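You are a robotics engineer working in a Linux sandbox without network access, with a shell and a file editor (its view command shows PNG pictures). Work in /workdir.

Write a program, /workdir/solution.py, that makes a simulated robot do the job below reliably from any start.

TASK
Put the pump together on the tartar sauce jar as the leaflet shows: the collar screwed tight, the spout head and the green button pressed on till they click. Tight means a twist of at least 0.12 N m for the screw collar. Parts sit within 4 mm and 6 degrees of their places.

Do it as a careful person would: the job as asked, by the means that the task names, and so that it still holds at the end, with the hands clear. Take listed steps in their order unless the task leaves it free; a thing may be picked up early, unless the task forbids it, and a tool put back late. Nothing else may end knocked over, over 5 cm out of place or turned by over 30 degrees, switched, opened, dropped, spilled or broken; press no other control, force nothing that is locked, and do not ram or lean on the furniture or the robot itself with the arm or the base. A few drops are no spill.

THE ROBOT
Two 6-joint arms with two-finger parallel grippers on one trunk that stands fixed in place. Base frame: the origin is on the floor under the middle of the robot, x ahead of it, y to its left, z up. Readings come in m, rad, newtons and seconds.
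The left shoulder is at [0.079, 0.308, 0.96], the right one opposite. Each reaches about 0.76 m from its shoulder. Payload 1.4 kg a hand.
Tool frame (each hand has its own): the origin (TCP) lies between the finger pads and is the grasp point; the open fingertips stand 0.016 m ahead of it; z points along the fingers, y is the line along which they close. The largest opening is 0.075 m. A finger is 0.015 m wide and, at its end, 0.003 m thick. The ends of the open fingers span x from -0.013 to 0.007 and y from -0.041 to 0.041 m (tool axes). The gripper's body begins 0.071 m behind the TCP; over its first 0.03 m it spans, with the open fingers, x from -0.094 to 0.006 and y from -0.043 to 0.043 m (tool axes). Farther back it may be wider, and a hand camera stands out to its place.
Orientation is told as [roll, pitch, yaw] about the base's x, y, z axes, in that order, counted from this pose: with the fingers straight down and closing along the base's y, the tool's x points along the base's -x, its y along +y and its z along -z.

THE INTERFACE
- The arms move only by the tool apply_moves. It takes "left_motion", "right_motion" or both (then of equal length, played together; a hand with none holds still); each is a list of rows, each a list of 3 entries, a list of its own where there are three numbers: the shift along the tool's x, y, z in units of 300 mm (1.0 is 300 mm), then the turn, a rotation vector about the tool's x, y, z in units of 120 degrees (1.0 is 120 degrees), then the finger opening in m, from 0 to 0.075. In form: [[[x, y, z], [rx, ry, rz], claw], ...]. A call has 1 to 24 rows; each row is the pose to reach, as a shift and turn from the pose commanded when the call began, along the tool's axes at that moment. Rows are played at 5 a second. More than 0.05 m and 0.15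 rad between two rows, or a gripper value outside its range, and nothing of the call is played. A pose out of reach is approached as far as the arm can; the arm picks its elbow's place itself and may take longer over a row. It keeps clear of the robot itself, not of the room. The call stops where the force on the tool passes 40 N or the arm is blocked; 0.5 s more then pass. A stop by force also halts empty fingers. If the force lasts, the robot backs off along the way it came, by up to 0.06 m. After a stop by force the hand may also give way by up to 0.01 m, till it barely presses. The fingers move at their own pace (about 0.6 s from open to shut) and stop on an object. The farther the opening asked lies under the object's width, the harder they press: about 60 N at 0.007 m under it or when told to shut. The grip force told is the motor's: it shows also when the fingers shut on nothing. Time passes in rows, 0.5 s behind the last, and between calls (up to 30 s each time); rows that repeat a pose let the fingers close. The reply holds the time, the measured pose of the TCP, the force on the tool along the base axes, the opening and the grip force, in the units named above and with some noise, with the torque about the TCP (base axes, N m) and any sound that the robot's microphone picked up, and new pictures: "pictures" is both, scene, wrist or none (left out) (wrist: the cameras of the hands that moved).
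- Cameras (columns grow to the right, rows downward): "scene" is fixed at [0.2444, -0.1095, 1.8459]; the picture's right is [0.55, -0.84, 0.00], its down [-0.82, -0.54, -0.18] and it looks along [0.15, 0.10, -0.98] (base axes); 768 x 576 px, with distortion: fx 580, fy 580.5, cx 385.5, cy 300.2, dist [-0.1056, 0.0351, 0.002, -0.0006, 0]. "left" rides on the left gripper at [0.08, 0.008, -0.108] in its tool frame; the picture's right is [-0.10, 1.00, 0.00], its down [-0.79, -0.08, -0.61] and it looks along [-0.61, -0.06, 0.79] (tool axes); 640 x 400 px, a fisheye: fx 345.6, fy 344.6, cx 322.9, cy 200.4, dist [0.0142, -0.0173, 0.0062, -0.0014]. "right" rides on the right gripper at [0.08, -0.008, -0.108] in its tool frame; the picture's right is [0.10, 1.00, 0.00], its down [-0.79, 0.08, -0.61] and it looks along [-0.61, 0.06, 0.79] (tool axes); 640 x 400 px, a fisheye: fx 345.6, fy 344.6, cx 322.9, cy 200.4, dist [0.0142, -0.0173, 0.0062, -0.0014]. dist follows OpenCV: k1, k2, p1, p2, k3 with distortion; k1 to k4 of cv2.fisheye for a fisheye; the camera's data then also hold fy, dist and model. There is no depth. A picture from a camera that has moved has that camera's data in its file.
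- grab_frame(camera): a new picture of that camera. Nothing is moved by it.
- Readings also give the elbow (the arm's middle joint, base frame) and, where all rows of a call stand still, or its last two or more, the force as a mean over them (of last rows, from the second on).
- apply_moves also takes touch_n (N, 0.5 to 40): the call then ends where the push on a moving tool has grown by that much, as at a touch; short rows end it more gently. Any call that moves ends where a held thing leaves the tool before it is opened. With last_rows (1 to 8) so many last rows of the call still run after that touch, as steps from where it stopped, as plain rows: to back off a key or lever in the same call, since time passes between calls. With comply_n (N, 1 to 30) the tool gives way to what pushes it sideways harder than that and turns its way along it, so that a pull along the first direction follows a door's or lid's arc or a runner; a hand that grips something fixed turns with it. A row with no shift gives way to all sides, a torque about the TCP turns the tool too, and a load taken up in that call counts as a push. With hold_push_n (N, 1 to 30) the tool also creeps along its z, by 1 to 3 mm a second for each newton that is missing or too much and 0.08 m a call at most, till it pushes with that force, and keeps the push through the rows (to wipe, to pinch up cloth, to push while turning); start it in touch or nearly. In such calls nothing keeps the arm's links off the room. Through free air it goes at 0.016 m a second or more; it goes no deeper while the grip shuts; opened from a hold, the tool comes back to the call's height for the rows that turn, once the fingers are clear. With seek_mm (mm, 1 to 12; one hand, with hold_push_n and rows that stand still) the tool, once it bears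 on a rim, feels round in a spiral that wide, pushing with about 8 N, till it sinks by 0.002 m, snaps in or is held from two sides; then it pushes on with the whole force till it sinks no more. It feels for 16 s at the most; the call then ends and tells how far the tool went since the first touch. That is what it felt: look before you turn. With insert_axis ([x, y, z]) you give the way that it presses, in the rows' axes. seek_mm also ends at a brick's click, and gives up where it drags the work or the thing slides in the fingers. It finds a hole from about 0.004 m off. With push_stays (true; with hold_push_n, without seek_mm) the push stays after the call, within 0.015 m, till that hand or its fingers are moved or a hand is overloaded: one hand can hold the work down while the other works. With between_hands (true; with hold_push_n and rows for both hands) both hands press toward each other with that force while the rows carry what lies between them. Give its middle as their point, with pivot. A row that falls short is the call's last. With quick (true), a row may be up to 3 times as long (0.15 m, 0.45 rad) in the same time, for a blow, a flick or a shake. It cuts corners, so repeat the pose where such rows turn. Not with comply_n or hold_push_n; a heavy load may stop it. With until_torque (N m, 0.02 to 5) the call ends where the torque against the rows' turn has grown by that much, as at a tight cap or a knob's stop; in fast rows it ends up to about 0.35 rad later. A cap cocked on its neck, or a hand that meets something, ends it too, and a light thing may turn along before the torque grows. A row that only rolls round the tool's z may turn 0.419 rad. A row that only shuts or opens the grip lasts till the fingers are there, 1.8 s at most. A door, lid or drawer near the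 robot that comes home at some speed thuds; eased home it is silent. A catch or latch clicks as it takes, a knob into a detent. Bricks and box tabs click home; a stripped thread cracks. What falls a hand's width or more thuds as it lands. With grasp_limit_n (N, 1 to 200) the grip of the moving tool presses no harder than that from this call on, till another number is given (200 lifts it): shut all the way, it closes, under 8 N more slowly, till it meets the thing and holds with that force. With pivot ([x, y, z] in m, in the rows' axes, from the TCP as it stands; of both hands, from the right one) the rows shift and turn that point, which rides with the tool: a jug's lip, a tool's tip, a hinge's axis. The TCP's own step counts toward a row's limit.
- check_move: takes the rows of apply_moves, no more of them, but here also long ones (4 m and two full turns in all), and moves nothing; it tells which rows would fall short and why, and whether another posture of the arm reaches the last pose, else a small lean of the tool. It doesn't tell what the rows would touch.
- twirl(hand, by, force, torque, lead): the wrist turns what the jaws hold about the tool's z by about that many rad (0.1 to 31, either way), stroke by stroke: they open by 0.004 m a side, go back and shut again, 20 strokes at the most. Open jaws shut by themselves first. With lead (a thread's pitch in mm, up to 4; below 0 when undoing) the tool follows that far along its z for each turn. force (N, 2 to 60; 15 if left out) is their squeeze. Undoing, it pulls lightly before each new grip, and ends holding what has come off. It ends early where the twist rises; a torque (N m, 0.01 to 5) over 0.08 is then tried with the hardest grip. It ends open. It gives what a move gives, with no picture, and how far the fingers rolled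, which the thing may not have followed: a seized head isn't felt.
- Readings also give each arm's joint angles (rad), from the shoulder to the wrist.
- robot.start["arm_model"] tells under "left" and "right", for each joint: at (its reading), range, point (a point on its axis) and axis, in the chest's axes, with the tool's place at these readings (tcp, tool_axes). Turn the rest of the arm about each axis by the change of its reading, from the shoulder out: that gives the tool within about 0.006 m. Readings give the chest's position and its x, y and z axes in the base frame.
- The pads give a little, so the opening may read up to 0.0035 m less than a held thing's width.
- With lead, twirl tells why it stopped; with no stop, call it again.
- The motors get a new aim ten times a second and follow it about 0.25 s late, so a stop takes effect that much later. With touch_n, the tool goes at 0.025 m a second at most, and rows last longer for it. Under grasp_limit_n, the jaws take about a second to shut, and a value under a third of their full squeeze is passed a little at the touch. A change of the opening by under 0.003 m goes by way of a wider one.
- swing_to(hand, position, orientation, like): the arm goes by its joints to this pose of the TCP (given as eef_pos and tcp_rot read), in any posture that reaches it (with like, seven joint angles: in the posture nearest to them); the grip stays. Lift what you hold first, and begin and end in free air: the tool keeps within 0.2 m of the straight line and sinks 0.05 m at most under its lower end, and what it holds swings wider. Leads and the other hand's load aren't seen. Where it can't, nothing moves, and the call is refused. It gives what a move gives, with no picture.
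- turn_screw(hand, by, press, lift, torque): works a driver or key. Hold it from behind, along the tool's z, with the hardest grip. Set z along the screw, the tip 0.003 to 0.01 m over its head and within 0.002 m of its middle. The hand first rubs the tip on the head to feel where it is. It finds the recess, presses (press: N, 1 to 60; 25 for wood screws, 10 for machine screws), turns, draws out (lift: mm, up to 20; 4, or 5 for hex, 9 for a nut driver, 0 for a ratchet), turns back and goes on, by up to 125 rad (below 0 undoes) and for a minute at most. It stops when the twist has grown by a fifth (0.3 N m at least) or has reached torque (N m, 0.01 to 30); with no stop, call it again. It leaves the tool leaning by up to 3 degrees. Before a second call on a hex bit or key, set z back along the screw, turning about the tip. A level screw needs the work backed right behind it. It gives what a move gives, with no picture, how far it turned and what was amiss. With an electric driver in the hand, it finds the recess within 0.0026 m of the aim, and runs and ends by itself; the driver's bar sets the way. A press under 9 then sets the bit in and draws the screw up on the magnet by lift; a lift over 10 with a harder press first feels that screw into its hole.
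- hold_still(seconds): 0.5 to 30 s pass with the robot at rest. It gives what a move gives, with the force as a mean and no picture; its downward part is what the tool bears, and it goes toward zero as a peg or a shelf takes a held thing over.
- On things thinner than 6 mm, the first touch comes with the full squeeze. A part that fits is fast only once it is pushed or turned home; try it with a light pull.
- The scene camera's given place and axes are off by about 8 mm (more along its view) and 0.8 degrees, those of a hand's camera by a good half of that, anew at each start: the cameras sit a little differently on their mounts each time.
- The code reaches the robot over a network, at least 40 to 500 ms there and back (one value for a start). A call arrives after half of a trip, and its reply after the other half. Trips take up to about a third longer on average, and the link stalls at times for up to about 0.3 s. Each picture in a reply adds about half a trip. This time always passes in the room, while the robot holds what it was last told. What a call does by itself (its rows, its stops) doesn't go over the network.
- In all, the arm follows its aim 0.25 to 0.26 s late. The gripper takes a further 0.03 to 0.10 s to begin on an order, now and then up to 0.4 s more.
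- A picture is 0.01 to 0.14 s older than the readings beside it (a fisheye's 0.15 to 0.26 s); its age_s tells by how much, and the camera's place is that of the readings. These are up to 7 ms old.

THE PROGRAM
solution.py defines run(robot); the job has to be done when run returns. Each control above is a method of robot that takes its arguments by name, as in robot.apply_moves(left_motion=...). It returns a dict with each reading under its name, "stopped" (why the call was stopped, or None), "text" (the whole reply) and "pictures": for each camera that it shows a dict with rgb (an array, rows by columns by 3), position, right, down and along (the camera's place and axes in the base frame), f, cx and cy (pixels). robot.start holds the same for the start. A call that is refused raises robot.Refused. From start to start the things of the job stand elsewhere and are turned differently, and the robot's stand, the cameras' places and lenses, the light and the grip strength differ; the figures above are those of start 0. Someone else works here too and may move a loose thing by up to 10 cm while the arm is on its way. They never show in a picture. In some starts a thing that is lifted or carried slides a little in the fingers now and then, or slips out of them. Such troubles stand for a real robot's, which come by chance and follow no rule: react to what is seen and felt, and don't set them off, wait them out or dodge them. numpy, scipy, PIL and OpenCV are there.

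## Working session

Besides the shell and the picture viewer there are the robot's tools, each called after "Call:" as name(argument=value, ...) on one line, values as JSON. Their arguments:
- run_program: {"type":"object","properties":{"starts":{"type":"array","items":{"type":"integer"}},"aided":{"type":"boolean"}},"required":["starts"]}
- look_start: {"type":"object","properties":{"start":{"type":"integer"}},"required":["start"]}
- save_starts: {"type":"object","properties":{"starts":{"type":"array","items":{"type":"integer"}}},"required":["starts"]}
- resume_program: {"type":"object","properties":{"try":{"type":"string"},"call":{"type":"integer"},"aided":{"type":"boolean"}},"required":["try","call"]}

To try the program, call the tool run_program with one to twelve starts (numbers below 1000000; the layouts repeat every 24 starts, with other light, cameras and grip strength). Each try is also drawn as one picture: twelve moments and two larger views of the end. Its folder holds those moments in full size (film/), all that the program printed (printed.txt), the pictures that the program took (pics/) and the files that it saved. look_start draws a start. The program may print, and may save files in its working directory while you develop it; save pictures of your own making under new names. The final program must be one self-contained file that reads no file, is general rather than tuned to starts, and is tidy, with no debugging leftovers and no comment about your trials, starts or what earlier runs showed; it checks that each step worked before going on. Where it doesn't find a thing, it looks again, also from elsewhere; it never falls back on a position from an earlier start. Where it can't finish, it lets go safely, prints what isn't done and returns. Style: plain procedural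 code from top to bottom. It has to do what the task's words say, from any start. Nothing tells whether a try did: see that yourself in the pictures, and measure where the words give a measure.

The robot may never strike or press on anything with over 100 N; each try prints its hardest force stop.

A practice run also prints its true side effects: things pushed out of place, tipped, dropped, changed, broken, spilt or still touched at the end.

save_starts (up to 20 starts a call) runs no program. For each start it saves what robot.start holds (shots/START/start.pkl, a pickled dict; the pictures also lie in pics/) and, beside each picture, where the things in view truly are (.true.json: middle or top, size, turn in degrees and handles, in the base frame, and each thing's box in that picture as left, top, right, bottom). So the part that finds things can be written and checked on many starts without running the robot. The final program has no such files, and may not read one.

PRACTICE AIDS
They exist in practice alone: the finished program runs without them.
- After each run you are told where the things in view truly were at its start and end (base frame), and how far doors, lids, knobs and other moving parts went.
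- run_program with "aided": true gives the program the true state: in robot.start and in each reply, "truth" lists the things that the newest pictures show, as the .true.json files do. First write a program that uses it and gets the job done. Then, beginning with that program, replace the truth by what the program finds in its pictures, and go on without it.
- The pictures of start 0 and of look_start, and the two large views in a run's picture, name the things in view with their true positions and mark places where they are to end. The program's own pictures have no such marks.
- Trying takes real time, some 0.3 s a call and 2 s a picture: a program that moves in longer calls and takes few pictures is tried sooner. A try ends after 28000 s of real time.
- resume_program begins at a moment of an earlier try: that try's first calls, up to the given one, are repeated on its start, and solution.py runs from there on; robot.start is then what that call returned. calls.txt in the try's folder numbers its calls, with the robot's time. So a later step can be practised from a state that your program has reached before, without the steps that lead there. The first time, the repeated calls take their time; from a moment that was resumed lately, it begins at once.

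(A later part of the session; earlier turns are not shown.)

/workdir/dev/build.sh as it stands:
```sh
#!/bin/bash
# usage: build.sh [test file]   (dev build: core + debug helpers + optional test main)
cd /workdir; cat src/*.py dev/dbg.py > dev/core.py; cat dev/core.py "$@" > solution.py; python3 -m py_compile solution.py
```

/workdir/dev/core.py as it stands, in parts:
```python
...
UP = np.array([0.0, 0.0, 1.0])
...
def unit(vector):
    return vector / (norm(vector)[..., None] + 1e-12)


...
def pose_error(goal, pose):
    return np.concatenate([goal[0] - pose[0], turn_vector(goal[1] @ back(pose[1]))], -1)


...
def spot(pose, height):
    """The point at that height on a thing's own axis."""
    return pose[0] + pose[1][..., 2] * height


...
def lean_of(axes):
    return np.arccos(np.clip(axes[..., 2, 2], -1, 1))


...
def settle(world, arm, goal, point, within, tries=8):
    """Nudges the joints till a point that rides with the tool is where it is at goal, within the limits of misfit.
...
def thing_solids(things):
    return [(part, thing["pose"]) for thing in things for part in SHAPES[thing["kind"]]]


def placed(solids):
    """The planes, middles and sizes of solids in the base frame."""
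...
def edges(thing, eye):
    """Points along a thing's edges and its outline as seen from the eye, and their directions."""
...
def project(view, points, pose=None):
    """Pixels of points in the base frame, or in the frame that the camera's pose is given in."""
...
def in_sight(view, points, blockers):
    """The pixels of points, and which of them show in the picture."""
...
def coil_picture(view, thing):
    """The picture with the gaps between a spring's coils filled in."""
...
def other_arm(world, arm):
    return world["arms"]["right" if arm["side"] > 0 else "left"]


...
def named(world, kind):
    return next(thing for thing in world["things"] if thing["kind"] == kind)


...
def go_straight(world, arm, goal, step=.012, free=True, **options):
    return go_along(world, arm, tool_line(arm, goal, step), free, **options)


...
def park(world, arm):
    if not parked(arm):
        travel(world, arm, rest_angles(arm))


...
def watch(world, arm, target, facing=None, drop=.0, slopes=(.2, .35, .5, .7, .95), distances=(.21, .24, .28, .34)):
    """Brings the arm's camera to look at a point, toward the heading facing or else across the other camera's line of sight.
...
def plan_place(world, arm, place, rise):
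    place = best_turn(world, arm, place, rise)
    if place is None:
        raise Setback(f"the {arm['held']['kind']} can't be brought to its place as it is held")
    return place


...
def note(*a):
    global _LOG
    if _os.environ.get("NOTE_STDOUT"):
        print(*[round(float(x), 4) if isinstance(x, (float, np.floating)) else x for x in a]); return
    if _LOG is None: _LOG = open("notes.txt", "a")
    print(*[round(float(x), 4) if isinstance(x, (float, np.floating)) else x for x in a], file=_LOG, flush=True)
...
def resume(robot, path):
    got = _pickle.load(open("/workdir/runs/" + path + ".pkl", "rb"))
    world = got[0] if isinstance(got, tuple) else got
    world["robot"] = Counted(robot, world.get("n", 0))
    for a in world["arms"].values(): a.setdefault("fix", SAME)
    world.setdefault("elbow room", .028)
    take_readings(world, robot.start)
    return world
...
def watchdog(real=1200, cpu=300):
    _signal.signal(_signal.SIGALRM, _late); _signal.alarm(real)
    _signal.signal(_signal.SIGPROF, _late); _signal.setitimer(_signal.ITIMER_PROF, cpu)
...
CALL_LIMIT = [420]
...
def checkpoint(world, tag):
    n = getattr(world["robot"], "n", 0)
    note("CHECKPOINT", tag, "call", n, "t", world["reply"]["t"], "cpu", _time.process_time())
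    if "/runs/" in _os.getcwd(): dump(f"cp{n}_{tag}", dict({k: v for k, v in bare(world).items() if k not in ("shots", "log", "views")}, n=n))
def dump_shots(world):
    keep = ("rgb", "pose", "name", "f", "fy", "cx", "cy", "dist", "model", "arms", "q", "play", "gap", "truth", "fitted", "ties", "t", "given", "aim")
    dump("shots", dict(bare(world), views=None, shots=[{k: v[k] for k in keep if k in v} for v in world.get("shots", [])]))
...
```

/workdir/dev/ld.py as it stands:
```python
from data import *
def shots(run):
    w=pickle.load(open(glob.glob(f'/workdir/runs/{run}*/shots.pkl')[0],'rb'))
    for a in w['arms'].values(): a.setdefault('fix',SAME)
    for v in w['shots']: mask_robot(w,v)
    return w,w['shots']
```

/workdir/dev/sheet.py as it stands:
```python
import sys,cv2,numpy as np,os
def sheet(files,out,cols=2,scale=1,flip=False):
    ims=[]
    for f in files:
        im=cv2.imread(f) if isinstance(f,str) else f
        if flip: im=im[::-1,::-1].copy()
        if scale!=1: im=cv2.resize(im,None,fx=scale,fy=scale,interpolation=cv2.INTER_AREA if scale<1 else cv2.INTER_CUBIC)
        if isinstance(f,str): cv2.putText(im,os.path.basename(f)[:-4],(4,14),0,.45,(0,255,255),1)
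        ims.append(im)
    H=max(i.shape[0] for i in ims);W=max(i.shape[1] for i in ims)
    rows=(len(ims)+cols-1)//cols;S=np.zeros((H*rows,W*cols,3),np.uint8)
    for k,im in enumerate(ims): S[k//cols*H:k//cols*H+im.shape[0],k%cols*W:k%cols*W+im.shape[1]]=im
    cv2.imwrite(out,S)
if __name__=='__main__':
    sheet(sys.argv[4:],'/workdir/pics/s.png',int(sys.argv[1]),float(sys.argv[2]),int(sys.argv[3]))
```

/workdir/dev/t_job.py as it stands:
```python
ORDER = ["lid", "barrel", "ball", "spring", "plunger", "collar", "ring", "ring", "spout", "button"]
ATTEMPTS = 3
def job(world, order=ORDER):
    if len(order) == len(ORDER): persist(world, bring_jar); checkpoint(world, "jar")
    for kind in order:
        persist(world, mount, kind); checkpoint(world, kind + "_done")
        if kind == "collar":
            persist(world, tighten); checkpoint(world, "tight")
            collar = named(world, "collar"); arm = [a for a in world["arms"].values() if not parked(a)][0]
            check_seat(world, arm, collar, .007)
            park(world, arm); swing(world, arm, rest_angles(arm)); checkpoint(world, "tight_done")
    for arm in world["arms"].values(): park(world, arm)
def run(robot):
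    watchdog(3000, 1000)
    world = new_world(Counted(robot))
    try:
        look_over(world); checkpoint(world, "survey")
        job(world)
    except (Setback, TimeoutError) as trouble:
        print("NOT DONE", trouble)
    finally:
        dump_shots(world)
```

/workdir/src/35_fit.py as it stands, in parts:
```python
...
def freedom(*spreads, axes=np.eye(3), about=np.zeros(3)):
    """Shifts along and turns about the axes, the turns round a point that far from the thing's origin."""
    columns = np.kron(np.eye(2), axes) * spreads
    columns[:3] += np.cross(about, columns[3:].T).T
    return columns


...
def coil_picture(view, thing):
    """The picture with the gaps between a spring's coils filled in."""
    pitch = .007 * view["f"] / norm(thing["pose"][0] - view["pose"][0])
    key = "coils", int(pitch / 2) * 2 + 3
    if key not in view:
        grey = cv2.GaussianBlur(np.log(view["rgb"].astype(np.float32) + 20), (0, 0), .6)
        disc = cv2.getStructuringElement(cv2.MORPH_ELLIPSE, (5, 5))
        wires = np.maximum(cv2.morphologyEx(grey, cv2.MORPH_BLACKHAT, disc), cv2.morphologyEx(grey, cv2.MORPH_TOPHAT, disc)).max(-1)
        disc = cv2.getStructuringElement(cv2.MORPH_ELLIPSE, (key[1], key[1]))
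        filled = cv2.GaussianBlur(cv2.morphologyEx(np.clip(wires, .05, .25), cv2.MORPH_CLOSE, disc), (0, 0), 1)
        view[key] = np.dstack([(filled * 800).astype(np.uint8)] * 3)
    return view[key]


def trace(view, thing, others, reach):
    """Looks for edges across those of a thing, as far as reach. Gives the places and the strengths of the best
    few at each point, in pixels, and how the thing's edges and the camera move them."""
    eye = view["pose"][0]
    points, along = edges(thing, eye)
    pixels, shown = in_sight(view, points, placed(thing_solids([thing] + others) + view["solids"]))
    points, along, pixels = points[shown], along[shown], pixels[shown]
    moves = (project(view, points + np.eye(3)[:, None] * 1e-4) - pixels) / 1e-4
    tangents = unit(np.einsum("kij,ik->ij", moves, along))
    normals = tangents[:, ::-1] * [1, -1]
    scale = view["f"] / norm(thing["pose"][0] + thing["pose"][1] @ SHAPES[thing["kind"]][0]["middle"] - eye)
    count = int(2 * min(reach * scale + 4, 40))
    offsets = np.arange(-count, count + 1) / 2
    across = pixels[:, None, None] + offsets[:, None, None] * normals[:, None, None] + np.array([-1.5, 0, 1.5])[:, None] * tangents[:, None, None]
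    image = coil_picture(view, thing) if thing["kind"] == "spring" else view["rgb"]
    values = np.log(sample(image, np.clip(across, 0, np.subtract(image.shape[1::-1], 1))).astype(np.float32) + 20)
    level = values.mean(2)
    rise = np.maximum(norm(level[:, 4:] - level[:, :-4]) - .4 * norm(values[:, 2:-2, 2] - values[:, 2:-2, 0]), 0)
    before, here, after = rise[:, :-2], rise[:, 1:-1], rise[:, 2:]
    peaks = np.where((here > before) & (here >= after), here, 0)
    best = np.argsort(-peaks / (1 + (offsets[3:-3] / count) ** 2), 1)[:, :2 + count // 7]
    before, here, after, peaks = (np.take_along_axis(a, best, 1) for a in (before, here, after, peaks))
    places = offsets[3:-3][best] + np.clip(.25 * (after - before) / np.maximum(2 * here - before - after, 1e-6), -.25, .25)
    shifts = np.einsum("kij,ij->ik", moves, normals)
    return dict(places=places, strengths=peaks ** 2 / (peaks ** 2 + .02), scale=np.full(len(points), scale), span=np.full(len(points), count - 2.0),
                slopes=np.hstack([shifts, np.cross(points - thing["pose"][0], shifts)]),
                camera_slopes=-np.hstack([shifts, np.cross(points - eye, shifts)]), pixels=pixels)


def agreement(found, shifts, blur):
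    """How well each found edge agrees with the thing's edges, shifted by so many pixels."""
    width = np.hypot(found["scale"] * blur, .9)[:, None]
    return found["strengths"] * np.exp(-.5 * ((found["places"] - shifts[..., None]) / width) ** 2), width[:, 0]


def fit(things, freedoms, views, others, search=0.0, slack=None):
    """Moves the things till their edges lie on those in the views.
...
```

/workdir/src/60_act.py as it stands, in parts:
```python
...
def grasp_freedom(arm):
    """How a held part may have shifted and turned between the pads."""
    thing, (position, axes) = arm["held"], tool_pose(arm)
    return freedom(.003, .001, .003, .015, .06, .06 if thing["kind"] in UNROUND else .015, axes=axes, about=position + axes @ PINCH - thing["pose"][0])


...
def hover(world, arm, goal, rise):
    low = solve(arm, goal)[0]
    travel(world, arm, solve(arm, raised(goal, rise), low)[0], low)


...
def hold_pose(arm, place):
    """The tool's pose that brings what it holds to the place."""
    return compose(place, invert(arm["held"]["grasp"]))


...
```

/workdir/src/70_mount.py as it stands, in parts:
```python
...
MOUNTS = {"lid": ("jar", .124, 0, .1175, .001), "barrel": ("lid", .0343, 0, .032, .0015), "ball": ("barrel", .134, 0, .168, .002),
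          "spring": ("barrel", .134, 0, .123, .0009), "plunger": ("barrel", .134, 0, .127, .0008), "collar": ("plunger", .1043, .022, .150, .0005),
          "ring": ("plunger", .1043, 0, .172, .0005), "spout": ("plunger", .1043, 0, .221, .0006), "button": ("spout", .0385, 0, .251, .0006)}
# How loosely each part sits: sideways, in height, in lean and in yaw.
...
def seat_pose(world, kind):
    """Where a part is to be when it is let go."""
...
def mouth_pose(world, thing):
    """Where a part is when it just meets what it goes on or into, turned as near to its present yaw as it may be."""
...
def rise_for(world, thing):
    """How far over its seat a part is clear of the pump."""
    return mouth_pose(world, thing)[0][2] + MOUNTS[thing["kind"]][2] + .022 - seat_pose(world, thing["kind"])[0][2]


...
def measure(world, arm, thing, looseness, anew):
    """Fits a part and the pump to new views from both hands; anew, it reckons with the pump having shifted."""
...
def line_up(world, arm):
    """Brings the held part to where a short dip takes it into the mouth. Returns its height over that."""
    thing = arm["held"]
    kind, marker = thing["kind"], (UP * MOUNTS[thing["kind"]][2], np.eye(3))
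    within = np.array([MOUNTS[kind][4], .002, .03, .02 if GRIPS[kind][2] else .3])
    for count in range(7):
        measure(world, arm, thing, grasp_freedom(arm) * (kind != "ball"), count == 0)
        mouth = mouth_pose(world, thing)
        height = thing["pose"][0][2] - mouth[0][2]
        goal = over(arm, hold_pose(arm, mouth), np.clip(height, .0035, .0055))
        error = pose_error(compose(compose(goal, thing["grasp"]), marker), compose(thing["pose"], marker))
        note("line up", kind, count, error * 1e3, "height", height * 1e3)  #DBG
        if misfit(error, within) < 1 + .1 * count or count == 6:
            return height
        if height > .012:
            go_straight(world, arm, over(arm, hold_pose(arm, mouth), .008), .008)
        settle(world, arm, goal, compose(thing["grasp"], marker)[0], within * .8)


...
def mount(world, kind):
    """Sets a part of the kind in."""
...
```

View /workdir/pics/s.png

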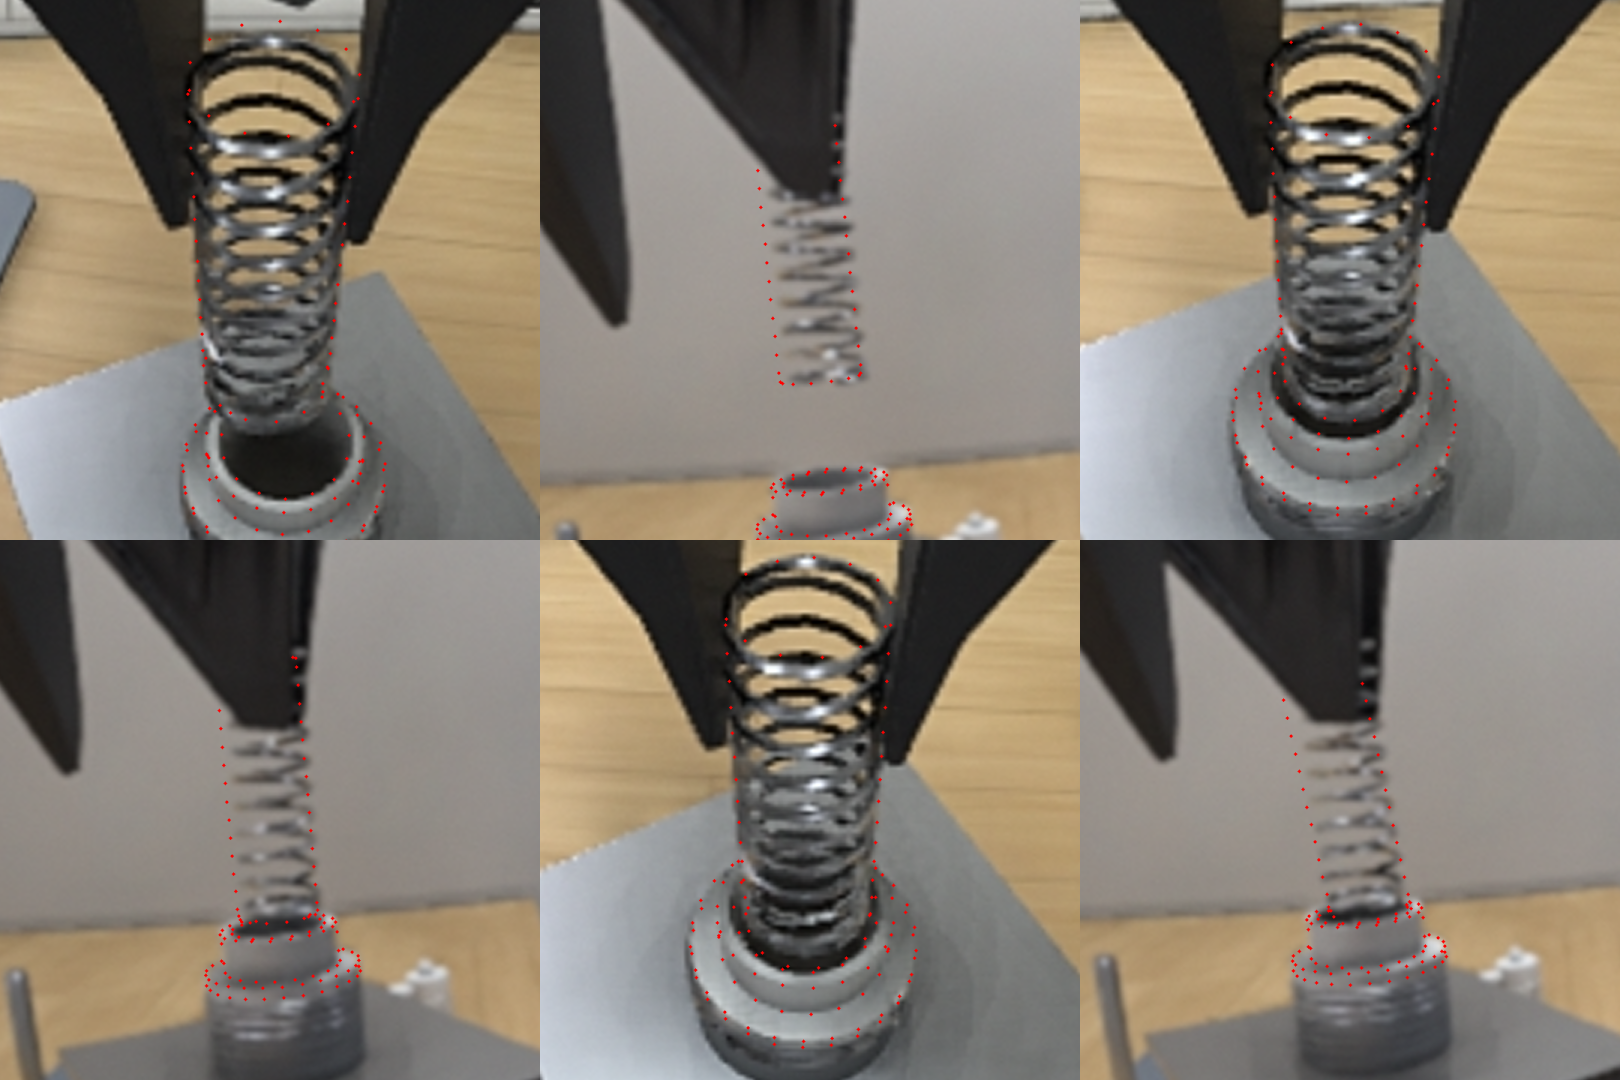

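```bash
cd /workdir/dev; cat > vc.py <<'E'
import sys
from ld import *
from sheet import sheet
w,vs=shots('019_start38')
ims=[]
for i in (42,43,45,53,41,55):
    v=vs[i]; t=[t for t in v['fitted'] if t['kind']=='spring'][0]
    p=project(v,spot(t['pose'],.03)); S=4; half=90
    im=cv2.resize(coil_picture(v,t),None,fx=S,fy=S,interpolation=cv2.INTER_CUBIC)
    pts,_=edges(t,v['pose'][0]); px,sh=in_sight(v,pts,placed(thing_solids(v['fitted'])+v['solids']))
    for q in px[sh]: cv2.circle(im,tuple(np.round((q+.5)*S-.5).astype(int)),2,(0,0,255),-1)
    im=cv2.copyMakeBorder(im,half*S,half*S,half*S,half*S,cv2.BORDER_CONSTANT)
    x,y=np.clip(np.round(p*S).astype(int),0,[640*S-1,400*S-1])
    ims.append(im[y:y+2*half*S,x:x+2*half*S].copy())
sheet(ims,'/workdir/pics/s.png',3,.6,1)
E
timeout 100 python3 vc.py; grep -E "truth.*spring" ../runs/019_start38/notes.txt | sed -E "s/.*\('spring'([^)]*)\).*/\1/" | head -30
```

```text
, [0.307, 0.086, 0.783], [0.748, 0.818], 0, 110.0
, [0.36, -0.086, 0.971], [0.936, 1.006], 0, 112.0
, [0.361, -0.089, 0.948], [0.913, 0.984], 2, 108.0
, [0.361, -0.09, 0.944], [0.909, 0.98], 1, 108.0
, [0.361, -0.086, 0.953], [0.918, 0.988], 0, 109.0
, [0.363, -0.088, 0.947], [0.911, 0.982], 1, 108.0
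, [0.363, -0.088, 0.947], [0.911, 0.982], 1, 105.0
, [0.365, -0.088, 0.951], [0.916, 0.987], 2, 102.0
, [0.365, -0.086, 0.951], [0.916, 0.987], 2, 101.0
, [0.366, -0.087, 0.951], [0.915, 0.987], 3, 101.0
, [0.365, -0.086, 0.951], [0.916, 0.987], 2, 102.0
, [0.362, -0.09, 0.83], [0.795, 0.865], 0, 110.0
, [0.362, -0.09, 0.83], [0.795, 0.865], 0, 110.0
, [0.362, -0.09, 0.83], [0.795, 0.865], 0, 110.0
, [0.362, -0.09, 0.83], [0.795, 0.865], 0, 110.0
, [0.362, -0.09, 0.83], [0.795, 0.865], 0, 110.0
, [0.362, -0.09, 0.83], [0.795, 0.865], 0, 110.0
, [0.362, -0.09, 0.83], [0.795, 0.865], 0, 110.0
, [0.362, -0.09, 0.83], [0.795, 0.865], 0, 110.0
, [0.362, -0.09, 0.83], [0.795, 0.865], 0, 110.0
, [0.362, -0.09, 0.83], [0.795, 0.865], 0, 110.0
, [0.362, -0.09, 0.83], [0.795, 0.865], 0, 110.0
, [0.362, -0.089, 0.83], [0.795, 0.865], 0, 111.0
, [0.362, -0.089, 0.83], [0.795, 0.865], 0, 108.0
, [0.362, -0.089, 0.83], [0.795, 0.865], 0, 108.0
, [0.362, -0.089, 0.83], [0.795, 0.865], 0, 108.0
, [0.362, -0.089, 0.83], [0.795, 0.865], 0, 108.0
, [0.362, -0.089, 0.83], [0.795, 0.865], 0, 108.0
, [0.362, -0.089, 0.83], [0.795, 0.865], 0, 108.0
, [0.362, -0.089, 0.83], [0.795, 0.865], 0, 108.0
```

View /workdir/pics/s.png

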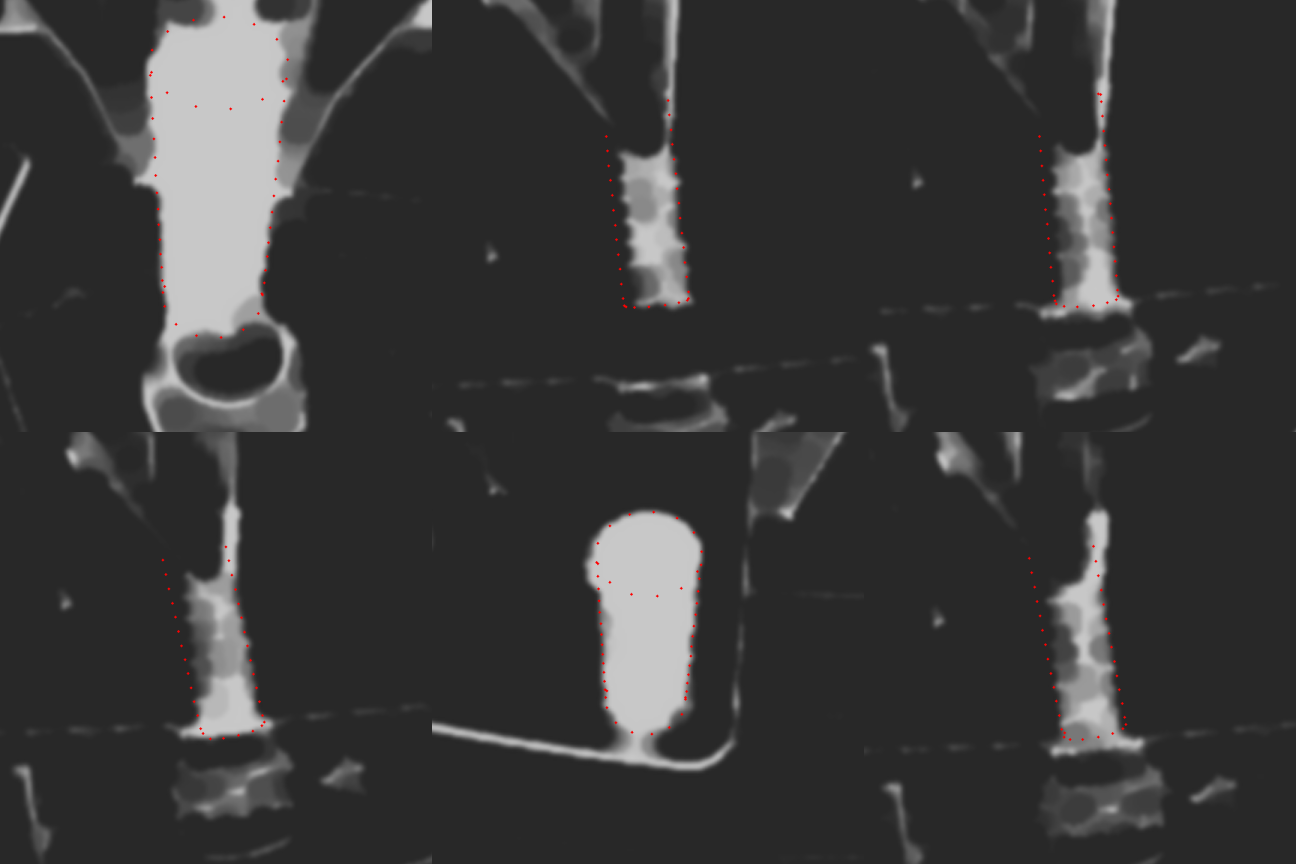

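```bash
cd /workdir; python3 - <<'E'
import re
p='src/35_fit.py'; s=open(p).read()
s=s.replace("""        filled = cv2.GaussianBlur(cv2.morphologyEx(np.clip(wires, .05, .25), cv2.MORPH_CLOSE, disc), (0, 0), 1)
""","""        filled = cv2.GaussianBlur(cv2.dilate(cv2.morphologyEx(np.clip(wires, .05, .25), cv2.MORPH_CLOSE, disc), np.ones((3, 3))), (0, 0), 1)
""")
s=s.replace("""    return dict(places=places, strengths=peaks ** 2 / (peaks ** 2 + .02), scale=np.full(len(points), scale), span=np.full(len(points), count - 2.0),
""","""    return dict(places=places, strengths=peaks ** 2 / (peaks ** 2 + .02), scale=np.full(len(points), scale), span=np.full(len(points), count - 2.0),
                sharpness=np.full(len(points), 1.8 if thing["kind"] == "spring" else .9),
""")
s=s.replace("""np.hypot(found["scale"] * blur, .9)[:, None]""","""np.hypot(found["scale"] * blur, found["sharpness"])[:, None]""")
open(p,'w').write(s)
E
grep -n "agreement\|trace(" src/*.py | grep -v "^src/35"; dev/build.sh dev/t_job.py; cd dev; cat > sp.py <<'E'
import sys
from ld import *
w,vs=shots('019_start38')
for i in (42,44,46,48,50,52,54,56,58,60):
    views=[dict(vs[i]),dict(vs[i+1])]
    base=[dict(t) for t in vs[i]['fitted']]
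    t=[t for t in base if t['kind']=='spring'][0]
    tr=[x for x in vs[i]['truth'] if x['name']=='pump spring'][0]; tb=[x for x in vs[i]['truth'] if x['name']=='pump barrel'][0]
    b=[t for t in base if t['kind']=='barrel'][0]
    before=t['pose']
    mid=lambda p,h: spot(p,h)
    rel0=(spot(t['pose'],.035)-spot(b['pose'],.067))*1e3
    fit([t],[freedom(.002,.002,.003,.03,.03,0,about=UP*.05)],views,[o for o in base if o is not t],.005)
    print(i,'old rel',rel0,'lean',np.degrees(lean_of(before[1])).round(1),'new rel',(spot(t['pose'],.035)-spot(b['pose'],.067))*1e3,'lean',np.degrees(lean_of(t['pose'][1])).round(1),t['score'].round(2),'true',(np.array(tr['centre'])-tb['centre'])*1e3,tr['tilt'])
E
timeout 100 python3 sp.py
```

```text
42 old rel [ -0.71   3.   130.18] lean 0.8 new rel [ -2.65   3.02 130.89] lean 0.1 0.43 true [ -4.   3. 129.] 0
44 old rel [ -0.52  -0.64 104.88] lean 0.8 new rel [ -2.15  -0.6  105.07] lean 1.0 0.38 true [ -3.   0. 106.] 2
46 old rel [ -0.02  -1.06 100.76] lean 1.9 new rel [ -1.85  -1.16 102.53] lean 2.6 0.39 true [ -3.  -1. 102.] 1
48 old rel [ -0.44   3.34 113.74] lean 1.1 new rel [ -2.13   3.28 112.18] lean 0.9 0.44 true [ -3.   3. 111.] 0
50 old rel [  1.86   0.92 105.18] lean 3.4 new rel [  0.07   0.66 105.62] lean 2.2 0.37 true [ -1.   1. 105.] 1
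52 old rel [  2.29   0.11 101.39] lean 6.8 new rel [  0.75   0.06 100.68] lean 5.4 0.31 true [ -1.   1. 105.] 1
54 old rel [  3.74   1.09 107.54] lean 5.4 new rel [  3.11   1.16 112.65] lean 2.8 0.41 true [  1.   1. 109.] 2
56 old rel [  3.97   2.04 106.53] lean 6.4 new rel [  3.85   2.08 112.09] lean 3.6 0.37 true [  1.   3. 109.] 2
58 old rel [  4.34   1.02 108.5 ] lean 4.5 new rel [  3.52   1.44 113.18] lean 2.7 0.46 true [  2.   2. 109.] 3
60 old rel [  3.14   2.67 106.82] lean 5.2 new rel [  2.89   2.29 107.32] lean 3.4 0.34 true [  1.   3. 109.] 2
```

```bash
cd /workdir; python3 - <<'E'
p='src/70_mount.py'; s=open(p).read()
s=s.replace("""        measure(world, arm, thing, grasp_freedom(arm) * (kind != "ball"), count == 0)
""","""        measure(world, arm, thing, grasp_freedom(arm) * (kind != "ball") * (.4 if count else 1), count == 0)
""")
s=s.replace('''"collar": ("plunger", .1043, .022, .150, .0005),''','''"collar": ("plunger", .1043, .022, .150, .0008),''')
s=s.replace('''"ring": ("plunger", .1043, 0, .172, .0005), "spout": ("plunger", .1043, 0, .221, .0006), "button": ("spout", .0385, 0, .251, .0006)}''','''"ring": ("plunger", .1043, 0, .172, .0007), "spout": ("plunger", .1043, 0, .221, .0007), "button": ("spout", .0385, 0, .251, .0007)}''')
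open(p,'w').write(s)
p='src/60_act.py'; s=open(p).read()
s=s.replace("""    return freedom(.003, .001, .003, .015, .06, .06 if""","""    return freedom(.003, .001, .003, .015, .03 if thing["kind"] == "spring" else .06, .06 if""")
open(p,'w').write(s)
E
cat > dev/t_e6.py <<'E'
CALL_LIMIT[0] = 700
def barrel_exp(robot):
    world = resume(robot, "019_start4/cp39_barrel_taken")
    try:
        arm = world["arms"]["left"]; thing = arm["held"]; watcher = other_arm(world, arm)
        kind, rise = thing["kind"], rise_for(world, thing)
        hover(world, arm, hold_pose(arm, plan_place(world, arm, seat_pose(world, kind), rise)), rise)
        watch(world, watcher, mouth_pose(world, thing)[0] + UP * .005, drop=rise + .01)
        line_up(world, arm)
        axes = mouth_pose(world, thing)[1]
        out = unit((thing["pose"][0] - arm["points"][0]) * [1, 1, 0]); side = np.cross(UP, out)
        def at(h, off): return spot(named(world, "lid")["pose"], h) + (off[0] * out + off[1] * side) / 1e3, axes
        def rel(): 
            e = pose_error(thing["pose"], at(0, (0, 0))); return np.array([e[:3] @ out, e[:3] @ side, e[2], e[3:] @ out, e[3:] @ side]) * 1e3
        go_straight(world, arm, hold_pose(arm, at(.022, (0, 0))), .004)
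        note("IN", rel(), arm["force"])
        for off in [(0, 0), (-1, 0), (1, 0), (0, 1), (0, -1), (0, 0), (-2, 0), (2, 0), (0, 2), (0, -2), (0, 0)]:
            measure(world, arm, thing, grasp_freedom(arm) * .6, False)
            settle(world, arm, hold_pose(arm, at(.0205, off)), thing["grasp"][0], np.array([.0005, .002, .015, .3]), 4)
            measure(world, arm, thing, grasp_freedom(arm) * .6, False)
            before, lag = rel(), arm["lag"].copy()
            go_straight(world, arm, hold_pose(arm, at(.008, off)), .004)
            note("PROBE", off, "before", before, "after", rel(), "F", arm["force"])
            arm["lag"] = lag.copy()
            go_straight(world, arm, hold_pose(arm, at(.022, off)), .004)
            arm["lag"] = lag
    finally:
        dump_shots(world)
def spout_exp(robot):
    world = resume(robot, "019_start38/cp413_ring_done")
    try:
        for kind in ("spout", "button"):
            mount(world, kind); checkpoint(world, kind + "_done")
        for arm in world["arms"].values(): park(world, arm)
    except Setback as trouble:
        print("NOT DONE", trouble)
    finally:
        dump_shots(world)
def run(robot):
    watchdog(1500, 400)
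    (barrel_exp if robot.start["t"] < 300 else spout_exp)(robot)
E
dev/build.sh dev/t_e6.py
```

```text
(no output)
```

Call:
resume_program(try="019_start4", call=39, aided=true)

```text
start 4: the program ran to its end; ended at 252 s after 83 calls; force stops 0; side effects: pump barrel is still touched; picture: runs/020_start4/film.png
truly, at the start (base frame, m): steel sauce jar middle [0.427, 0.124, 0.802], turned 19.0 degrees; square jar lid middle [0.625, 0.344, 0.765], turned -12.0 degrees; pump barrel middle [0.481, 0.361, 0.815], turned 126.0 degrees; valve ball middle [0.355, 0.31, 0.747], turned 106.0 degrees; pump spring middle [0.499, 0.432, 0.783], turned -157.0 degrees; pump plunger middle [0.575, -0.06, 0.801], turned -90.0 degrees; portion ring middle [0.559, -0.166, 0.753], turned 164.0 degrees; portion ring middle [0.47, -0.201, 0.753], turned -84.0 degrees; screw collar middle [0.593, -0.246, 0.761], turned 105.0 degrees; spout head middle [0.326, -0.162, 0.758], turned 72.0 degrees; push button middle [0.475, -0.043, 0.756], turned -19.0 degrees; grey pump board middle [0.513, 0.351, 0.755], turned -91.0 degrees; grey spout board middle [0.495, -0.125, 0.75], turned -90.0 degrees
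truly, at the end (base frame, m): steel sauce jar middle [0.427, 0.124, 0.802], turned 19.0 degrees; square jar lid middle [0.425, 0.124, 0.875], turned -71.0 degrees; pump barrel middle [0.425, 0.122, 0.948], turned 76.0 degrees; valve ball middle [0.355, 0.31, 0.747], turned 106.0 degrees; pump spring middle [0.499, 0.432, 0.783], turned -157.0 degrees; pump plunger middle [0.575, -0.06, 0.801], turned -90.0 degrees; portion ring middle [0.559, -0.166, 0.753], turned 164.0 degrees; portion ring middle [0.47, -0.201, 0.753], turned -84.0 degrees; screw collar middle [0.593, -0.246, 0.761], turned 105.0 degrees; spout head middle [0.326, -0.162, 0.758], turned 72.0 degrees; push button middle [0.475, -0.043, 0.756], turned -19.0 degrees; grey spout board middle [0.495, -0.125, 0.75], turned -90.0 degrees; grey pump board middle [0.513, 0.351, 0.755], turned -91.0 degrees
```

Call:
resume_program(try="019_start38", call=413, aided=true)

```text
start 38: the program ran to its end; ended at 1056 s after 67 calls; force stops 0; side effects: pump button on the floor; picture: runs/021_start38/film.png
truly, at the start (base frame, m): steel sauce jar middle [0.458, -0.101, 0.802], turned 34.0 degrees; square jar lid middle [0.488, 0.143, 0.765], turned 7.0 degrees; pump barrel middle [0.301, 0.158, 0.815], turned 170.0 degrees; valve ball middle [0.615, -0.113, 0.747], turned 131.0 degrees; pump spring middle [0.307, 0.086, 0.783], turned 110.0 degrees; pump plunger middle [0.525, -0.26, 0.8], turned -90.0 degrees; portion ring middle [0.485, -0.429, 0.753], turned -166.0 degrees; portion ring middle [0.476, -0.365, 0.753], turned -136.0 degrees; screw collar middle [0.377, -0.385, 0.763], turned -45.0 degrees; spout head middle [0.377, -0.483, 0.758], turned -150.0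 degrees; push button middle [0.453, -0.234, 0.756], turned 37.0 degrees; grey spout board middle [0.445, -0.325, 0.75], turned -90.0 degrees; grey pump board middle [0.43, 0.164, 0.755], turned -93.0 degrees
truly, at the end (base frame, m): steel sauce jar middle [0.363, -0.088, 0.802], turned 33.0 degrees; square jar lid middle [0.364, -0.088, 0.875], turned -59.0 degrees; pump barrel middle [0.553, -0.018, 0.758], turned -48.0 degrees; portion ring middle [0.536, 0.035, 0.752], turned 123.0 degrees; portion ring middle [0.372, -0.085, 0.92], turned 15.0 degrees; screw collar middle [0.364, -0.088, 0.899], turned 92.0 degrees; spout head middle [0.275, -0.246, 0.752], turned -57.0 degrees; push button middle [0.078, -0.312, 0.008], turned -120.0 degrees; grey spout board middle [0.445, -0.325, 0.75], turned -90.0 degrees
```

```bash
cd /workdir; grep -E 'PROBE|^IN|line up' runs/020_start4/notes.txt | cut -c1-200; grep -v nudge runs/021_start38/notes.txt | grep -v '^  look' | sed -E "s/\('(jar|lid|spring)'[^)]*\), ?//g" | cut -c1-330
```

```text
line up barrel 0 [ -1.99  -2.07 -11.02 -22.73   3.66  -0.18] height 16.5633
line up barrel 1 [-0.54  0.29 -1.55 -7.25 10.6  -0.22] height 7.1006
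IN [  7.07   2.04  29.     5.6  -26.6 ] [ 1.7 -1.7  8.9]
PROBE (0, 0) before [ -0.2    0.61   8.39 -13.77  90.46] after [ 0.71  1.29  9.61  0.58 -7.35] F [ 3.6 -1.3  1.2]
PROBE (-1, 0) before [-0.89  0.4  20.32  9.86 28.22] after [ -0.14   2.15  13.86   1.02 -13.79] F [ 2.7 -1.2  4.2]
PROBE (1, 0) before [ 1.27 -0.21 21.21 -7.83 -6.62] after [  5.5    1.2   13.8    3.03 -15.41] F [ 1.5 -0.3  8.5]
PROBE (0, 1) before [ -0.1    1.84  21.45 -13.21  34.54] after [-0.47  1.69 14.25 -0.76 -5.67] F [ 1.4 -0.2  4.3]
PROBE (0, -1) before [ -0.43  -1.33  19.93 -12.78  11.63] after [ -0.82  -0.95  14.43  -4.52 -12.14] F [ 1.5 -1.2  4.4]
PROBE (0, 0) before [-0.43  1.94 19.7  10.8   6.94] after [-0.11 -0.22 13.88  5.3  -8.13] F [ 1.7 -0.5  3.7]
PROBE (-2, 0) before [-1.08  0.71 19.74 20.32 23.8 ] after [ -0.65   1.03  13.73   3.4  -13.76] F [ 2.2 -1.3  3.4]
PROBE (2, 0) before [  1.94   0.12  21.09 -14.49 -18.49] after [  6.12   1.2   13.13   6.15 -16.05] F [0.4 0.2 7.8]
PROBE (0, 2) before [  0.54   1.5   20.87 -15.73  37.65] after [ -0.11   1.36  14.19  -3.79 -14.68] F [ 2.4 -1.1  3.9]
PROBE (0, -2) before [ 0.82 -1.55 24.49 -8.35 -1.56] after [-0.51  1.7  14.49  4.06 -9.33] F [ 1.  -0.5  5. ]
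PROBE (0, 0) before [ 0.32 -0.65 21.96  7.77  3.76] after [  0.08   0.15  14.13   4.97 -13.6 ] F [ 1.2 -1.1  3.6]
grip spout [ inf 2.25] [30. 16.]
FETCH spout 2.2456 right shift inf
travel right 3 spare 0.0033 ends [18.34 34.21] rows 38
sight spout right score 0.4058 95 moved [ 1.03 -0.95 -0.01 -0.03  1.09  8.37] view [-0.28  0.03  0.36 -0.28  0.17 -0.28] []
   truth [('spout', [0.377, -0.483, 0.758], [0.736, 0.781], 3, -150.0)]
  settled 1 [ 1.07 -0.82 -0.34  5.99  2.79  8.2 ]
reached spout [-1.07  0.86  1.32 -5.99 -2.79 -8.2 ] F [0.6 0.  1.8]
gripped spout 0.0283 [ -1.71   0.08   1.12  -7.81  -1.67 -11.88] F [0.2 0.6 3.2]
CHECKPOINT spout_taken call 421 t 921.2 cpu 3.6327
travel right 2 spare 0.002 ends [35.   23.03] rows 34
watch left -1.0 0.2 0.34 3.5704
measure spout 0.28/218 [  0.31   0.63  -0.11  22.   -18.77 -47.49] jar 0.05/1 [ 0.21  0.05 -0.   -0.01  0.05 -0.2 ] lid 0.40/86 [ 0.48  0.48 -0.05 -0.35 -0.51  4.36] ring 0.34/42 [ 0.22 -0.6  -0.43 11.14  2.97 -0.01] ring 0.44/70 [-0.98  0.48  0.51 -4.32  0.8   0.01] barrel 0.00/0 [0. 0. 0. 0. 0. 0.] plunger 0.10/48 [ -0.04  -0.
   truth [('ring', [0.361, -0.088, 0.931], [0.925, 0.936], 0, -15.0), ('ring', [0.363, -0.089, 0.92], [0.914, 0.925], 0, 7.0), ('collar', [0.364, -0.088, 0.899], [0.883, 0.914], 0, 92.0), ('spout', [0.33, -0.107, 1.008], [0.985, 1.03], 3, 30.0)]
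line up spout 0 [ -2.81  -0.06 -17.13 -14.55   4.14  50.47] height 22.6647
  settled 2 [ 0.26  0.42 -1.33 -2.67 -0.93 -2.03]
measure spout 0.31/214 [ 0.41 -0.32 -0.58 -8.51  0.82  1.77] jar 0.21/6 [ 0.03 -0.   -0.   -0.    0.   -0.03] lid 0.41/96 [-0.02 -0.04 -0.01 -0.02 -0.06  0.49] ring 0.38/43 [-0.    0.01  0.05  0.12 -0.01 -0.  ] ring 0.45/70 [-0.05  0.04  0.03 -0.64 -0.28 -0.  ] barrel 0.00/0 [0. 0. 0. 0. 0. 0.] plunger 0.12/33 [-0.   -0.   -0.03
   truth [('ring', [0.361, -0.088, 0.931], [0.925, 0.936], 0, -15.0), ('ring', [0.363, -0.089, 0.92], [0.914, 0.925], 0, 7.0), ('collar', [0.364, -0.088, 0.899], [0.883, 0.914], 0, 92.0), ('spout', [0.329, -0.11, 0.992], [0.97, 1.014], 3, 33.0)]
line up spout 1 [-0.01  0.77 -0.88  5.99 -1.79 -3.95] height 6.4243
  settled 1 [ 0.45 -0.14 -0.56  1.54 -1.72 -6.71]
measure spout 0.30/210 [ 0.03 -0.45  0.1  -5.1   1.32 -1.02] jar 0.23/5 [ 0.03  0.01 -0.   -0.    0.01 -0.03] lid 0.41/96 [ 0.01 -0.02 -0.01 -0.03 -0.06  0.46] ring 0.36/43 [-0.02  0.01 -0.01 -0.24 -0.05  0.  ] ring 0.42/70 [-0.04  0.04  0.01 -0.39  0.12  0.  ] barrel 0.00/0 [0. 0. 0. 0. 0. 0.] plunger 0.10/34 [-0.   -0.   -0.03
   truth [('ring', [0.361, -0.088, 0.931], [0.925, 0.936], 0, -15.0), ('ring', [0.363, -0.089, 0.92], [0.914, 0.925], 0, 7.0), ('collar', [0.364, -0.088, 0.899], [0.883, 0.914], 0, 92.0), ('spout', [0.328, -0.109, 0.992], [0.97, 1.014], 3, 33.0)]
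line up spout 2 [ 0.28  0.37 -0.8   6.61 -3.07 -6.72] height 6.3486
dipped spout [ -0.26   1.12 -12.68 -23.15  34.28  13.84] F [-0.9 -1.2 -0.1]
measure spout 0.31/210 [ 0.35 -0.48 -0.37 -6.89 -4.31 -3.19] jar 0.38/17 [ 0.04 -0.08  0.    0.   -0.   -0.1 ] lid 0.40/98 [-0.03  0.03 -0.01 -0.03 -0.05  0.42] ring 0.37/44 [-0.01  0.01  0.07  0.06  0.15  0.  ] ring 0.39/66 [-0.03  0.03  0.08  0.25  0.35 -0.  ] barrel 0.00/0 [0. 0. 0. 0. 0. 0.] plunger 0.14/8 [ 0.01 -0.    0.  
   truth [('ring', [0.361, -0.088, 0.931], [0.925, 0.936], 0, -15.0), ('ring', [0.363, -0.089, 0.92], [0.914, 0.925], 0, 7.0), ('collar', [0.364, -0.088, 0.899], [0.883, 0.914], 0, 92.0), ('spout', [0.33, -0.108, 0.975], [0.955, 0.994], 0, 33.0)]
CHECKPOINT spout_entered call 432 t 946.0 cpu 10.2963
travel left 0 spare 0.01 ends [35. 35.] rows 17
  press 4 [-0.3   0.35 -0.85  1.26  3.68  1.57] F [0.3 0.  0.5] [-0.03, 0.02, 0.0] 0.0283
  press 8 [ -0.27  -1.22 -10.65 -15.6   26.72  -1.74] F [-0.2 -0.5  0.4] [0.06, -0.06, -0.02] 0.0283
  press 13 [ -4.78  -3.32 -17.98 -25.57  42.43  -1.43] F [ 2.4  0.9 11.3] [0.06, -0.08, -0.01] 0.0283
  press 18 [ -5.57  -2.69 -19.48 -19.06  29.28   2.06] F [ 0.7  0.2 17.8] [0.08, -0.12, 0.01] 0.0283
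  press 23 [ -5.96  -2.95 -20.71 -15.87  26.69   1.57] F [-0.7 -0.3 21.4] [0.06, -0.18, 0.03] 0.0283
  press 28 [ -7.9   -2.94 -23.78 -19.89  27.58   3.94] F [-0.6  0.1 26.3] [0.08, -0.15, 0.02] 0.0283
  press 33 [ -7.55  -3.51 -26.82 -24.22  34.22   4.2 ] F [-0.9  0.9 31.4] [0.04, -0.16, 0.01] 0.0283
  unloaded [ -5.13  -3.61 -18.44  -8.91  11.25  -1.11] F [0.6 0.5 6.5]
PRESSED spout False
watch left -1.0 0.2 0.28 3.6819
travel left 0 spare 0.01 ends [35. 35.] rows 20
measure spout 0.04/239 [  0.6   -1.2   -5.84  25.65 -20.65  19.54] jar 0.31/9 [-0.16 -0.56 -0.    0.06 -0.04 -0.31] lid 0.37/64 [-0.64  0.05  0.09 -0.25 -0.56  3.87] ring 0.42/35 [ 0.94  0.29 -0.02 -5.92  9.99 -0.01] ring 0.12/61 [ 0.26  0.03 -0.56  1.13  8.32  0.02] barrel 0.00/0 [0. 0. 0. 0. 0. 0.] plunger 0.03/7 [  0.09   0.0
   truth [('ring', [0.381, -0.083, 0.927], [0.912, 0.942], 43, -6.0), ('ring', [0.365, -0.089, 0.92], [0.914, 0.925], 0, 8.0), ('collar', [0.364, -0.088, 0.899], [0.883, 0.914], 0, 92.0)]
SEAT spout 0.0365 [  0.6   -1.2   -5.84  25.65 -20.65  19.85] height 215.1593
CHECKPOINT spout_done call 446 t 975.7 cpu 12.4262
grip button [ inf 0.52] [45. 16.]
FETCH button 0.5167 right shift inf
travel right 11 spare 0.0072 ends [22.81 35.  ] rows 15
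sight button right score 0.447 39 moved [-0.44 -0.31 -0.    0.12 -0.08 -0.  ] view [ 0.07  0.05  0.11  0.13 -0.14 -0.04] []
   truth [('button', [0.453, -0.234, 0.756], [0.748, 0.764], 0, 37.0)]
  settled 1 [-0.65  0.03 -1.19  5.4   8.33 -4.35]
reached button [-0.5  -1.59 -1.4  -4.34 -3.03  5.41] F [-1.7 -0.3  3.2]
gripped button 0.0371 [-2.43  0.13 -1.65 -0.81  4.17  8.9 ] F [-0.5  0.   4.7]
CHECKPOINT button_taken call 454 t 994.8 cpu 14.2673
travel right 10 spare 0.002 ends [35.   24.52] rows 15
watch left -1.4 0.2 0.28 2.7348
travel left 0 spare 0.01 ends [35. 35.] rows 5
measure button 0.48/70 [  0.41   0.96  -0.22  -5.05 -14.09   0.11] jar 0.03/1 [ 0.01 -0.21 -0.01 -0.01  0.   -0.15] lid 0.39/38 [ 0.77 -0.02 -0.01  0.24  0.07 -1.12] ring 0.38/32 [ 0.6  -0.17  0.48 -8.62  5.81 -0.  ] ring 0.26/65 [ -0.75  -0.93  -1.35   7.02 -18.72   0.06] spout 0.06/209 [-0.02 -0.19 -0.18  8.64 -2.4  38.61] bar
   truth [('ring', [0.381, -0.083, 0.927], [0.912, 0.942], 43, -6.0), ('ring', [0.365, -0.089, 0.92], [0.914, 0.925], 0, 8.0), ('collar', [0.364, -0.088, 0.899], [0.883, 0.914], 0, 92.0), ('button', [0.362, -0.089, 1.021], [1.013, 1.029], 0, -12.0)]
line up button 0 [ -0.71  -3.21 -14.62   6.93  -4.81   0.01] height 20.2119
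  settled 3 [ 0.14 -0.26  0.02 -1.41  1.29 13.99]
measure button 0.48/69 [ 0.61 -0.67  0.21 -0.18 -1.93 -0.48] jar 0.09/2 [ 0.01 -0.02 -0.   -0.    0.   -0.02] lid 0.43/36 [ 0.06 -0.02  0.01  0.01 -0.   -0.11] ring 0.38/32 [ 0.04  0.02  0.01 -0.63  0.13 -0.  ] ring 0.24/66 [-0.08 -0.05 -0.19  0.6  -1.53  0.  ] spout 0.06/192 [-0.05  0.07 -0.05 -0.38 -1.73 -4.9 ] barrel 0.00/0 [
   truth [('ring', [0.381, -0.083, 0.927], [0.912, 0.942], 43, -6.0), ('ring', [0.365, -0.089, 0.92], [0.914, 0.925], 0, 8.0), ('collar', [0.364, -0.088, 0.899], [0.883, 0.914], 0, 92.0), ('button', [0.363, -0.093, 1.006], [0.998, 1.015], 1, -13.0)]
line up button 1 [-0.41  0.64 -0.34 -1.13  3.18 -0.04] height 5.933
dipped button [ 0.65  0.34 -6.4  -9.99 11.33  1.43] F [-0.4 -0.1  0.6]
measure button 0.49/68 [ 0.28 -1.15 -0.01  0.03  4.74 -0.91] jar 0.19/5 [ 0.01 -0.03 -0.   -0.    0.   -0.04] lid 0.41/31 [ 0.08 -0.07  0.    0.02 -0.01 -0.16] ring 0.41/33 [ 0.01  0.06  0.05 -0.92  0.12  0.  ] ring 0.24/65 [-0.11  0.03 -0.31 -0.69 -2.52  0.  ] spout 0.08/161 [-0.04  0.02  0.    0.95 -0.85  0.71] barrel 0.00/0 [
   truth [('ring', [0.381, -0.083, 0.927], [0.912, 0.942], 43, -6.0), ('ring', [0.365, -0.089, 0.92], [0.914, 0.925], 0, 8.0), ('collar', [0.364, -0.088, 0.899], [0.883, 0.914], 0, 92.0), ('button', [0.364, -0.093, 0.994], [0.985, 1.003], 1, -13.0)]
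CHECKPOINT button_entered call 464 t 1014.2 cpu 20.0063
travel left 0 spare 0.01 ends [35. 35.] rows 20
  press 4 [-0.19  0.06 -0.25 -1.99 -0.46 -0.94] F [0.8 0.2 1.2] [0.03, -0.02, 0.02] 0.037
  press 8 [ -3.95  -1.56 -10.07 -22.41  27.95   1.9 ] F [1.6 0.1 1.4] [0.01, -0.06, 0.03] 0.037
  press 13 [-10.03  -5.86 -31.98 -57.1   78.39   1.63] F [-0.3 -0.7  0.4] [-0.02, 0.07, -0.02] 0.037
  press 18 [-14.88  -7.41 -57.54 -73.3  100.52   3.22] F [ 1.  -0.3  8. ] [0.01, -0.07, -0.02] 0.037
  press 23 [-15.6   -8.42 -61.94 -48.25  69.48   1.44] F [-3.4 -2.2 20.5] [0.23, -0.18, 0.0] 0.037
  press 28 [-17.68  -9.89 -66.48 -46.44  77.63   1.81] F [-2.5 -1.7 27.2] [0.24, -0.22, -0.04] 0.037
  press 33 [-20.56 -10.39 -71.93 -43.09  84.54   4.98] F [-3.8 -0.7 31.9] [0.33, -0.37, -0.03] 0.0371
HEARD 1032.8 ['heard: thud']
  unloaded [-23.25 -10.91 -72.   -46.3   98.68   6.74] F [-2.  -1.   1.3]
PRESSED button False
HEARD 1034.2 ['heard: thud']
watch left -1.2 0.2 0.28 2.6699
travel left 0 spare 0.01 ends [35. 35.] rows 19
measure button 0.08/48 [ 0.19  0.51  3.1   8.84 21.74 -0.06] jar 0.44/32 [ 0.12  0.61  0.01 -0.12 -0.01 -1.02] lid 0.49/78 [ 0.26 -0.06 -0.15  0.24  0.12  2.89] ring 0.10/32 [ 0.18  0.    0.48  0.14  2.55 -0.  ] ring 0.15/60 [-0.04 -0.3  -0.07 -2.46 -3.67  0.  ] spout 0.08/203 [ -0.16   0.01  -0.14   1.81 -15.59 -31.36] barrel 0
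   truth [('ring', [0.372, -0.085, 0.92], [0.914, 0.925], 0, 15.0), ('collar', [0.364, -0.088, 0.899], [0.883, 0.914], 0, 92.0)]
SEAT button 0.0778 [ 0.19  0.51  3.1   8.85 21.74  0.1 ] height 254.0955
CHECKPOINT button_done call 478 t 1043.3 cpu 22.1802
travel left 0 spare 0.01 ends [35. 35.] rows 19
travel right 3 spare 0.0004 ends [-3.68 35.  ] rows 23
```

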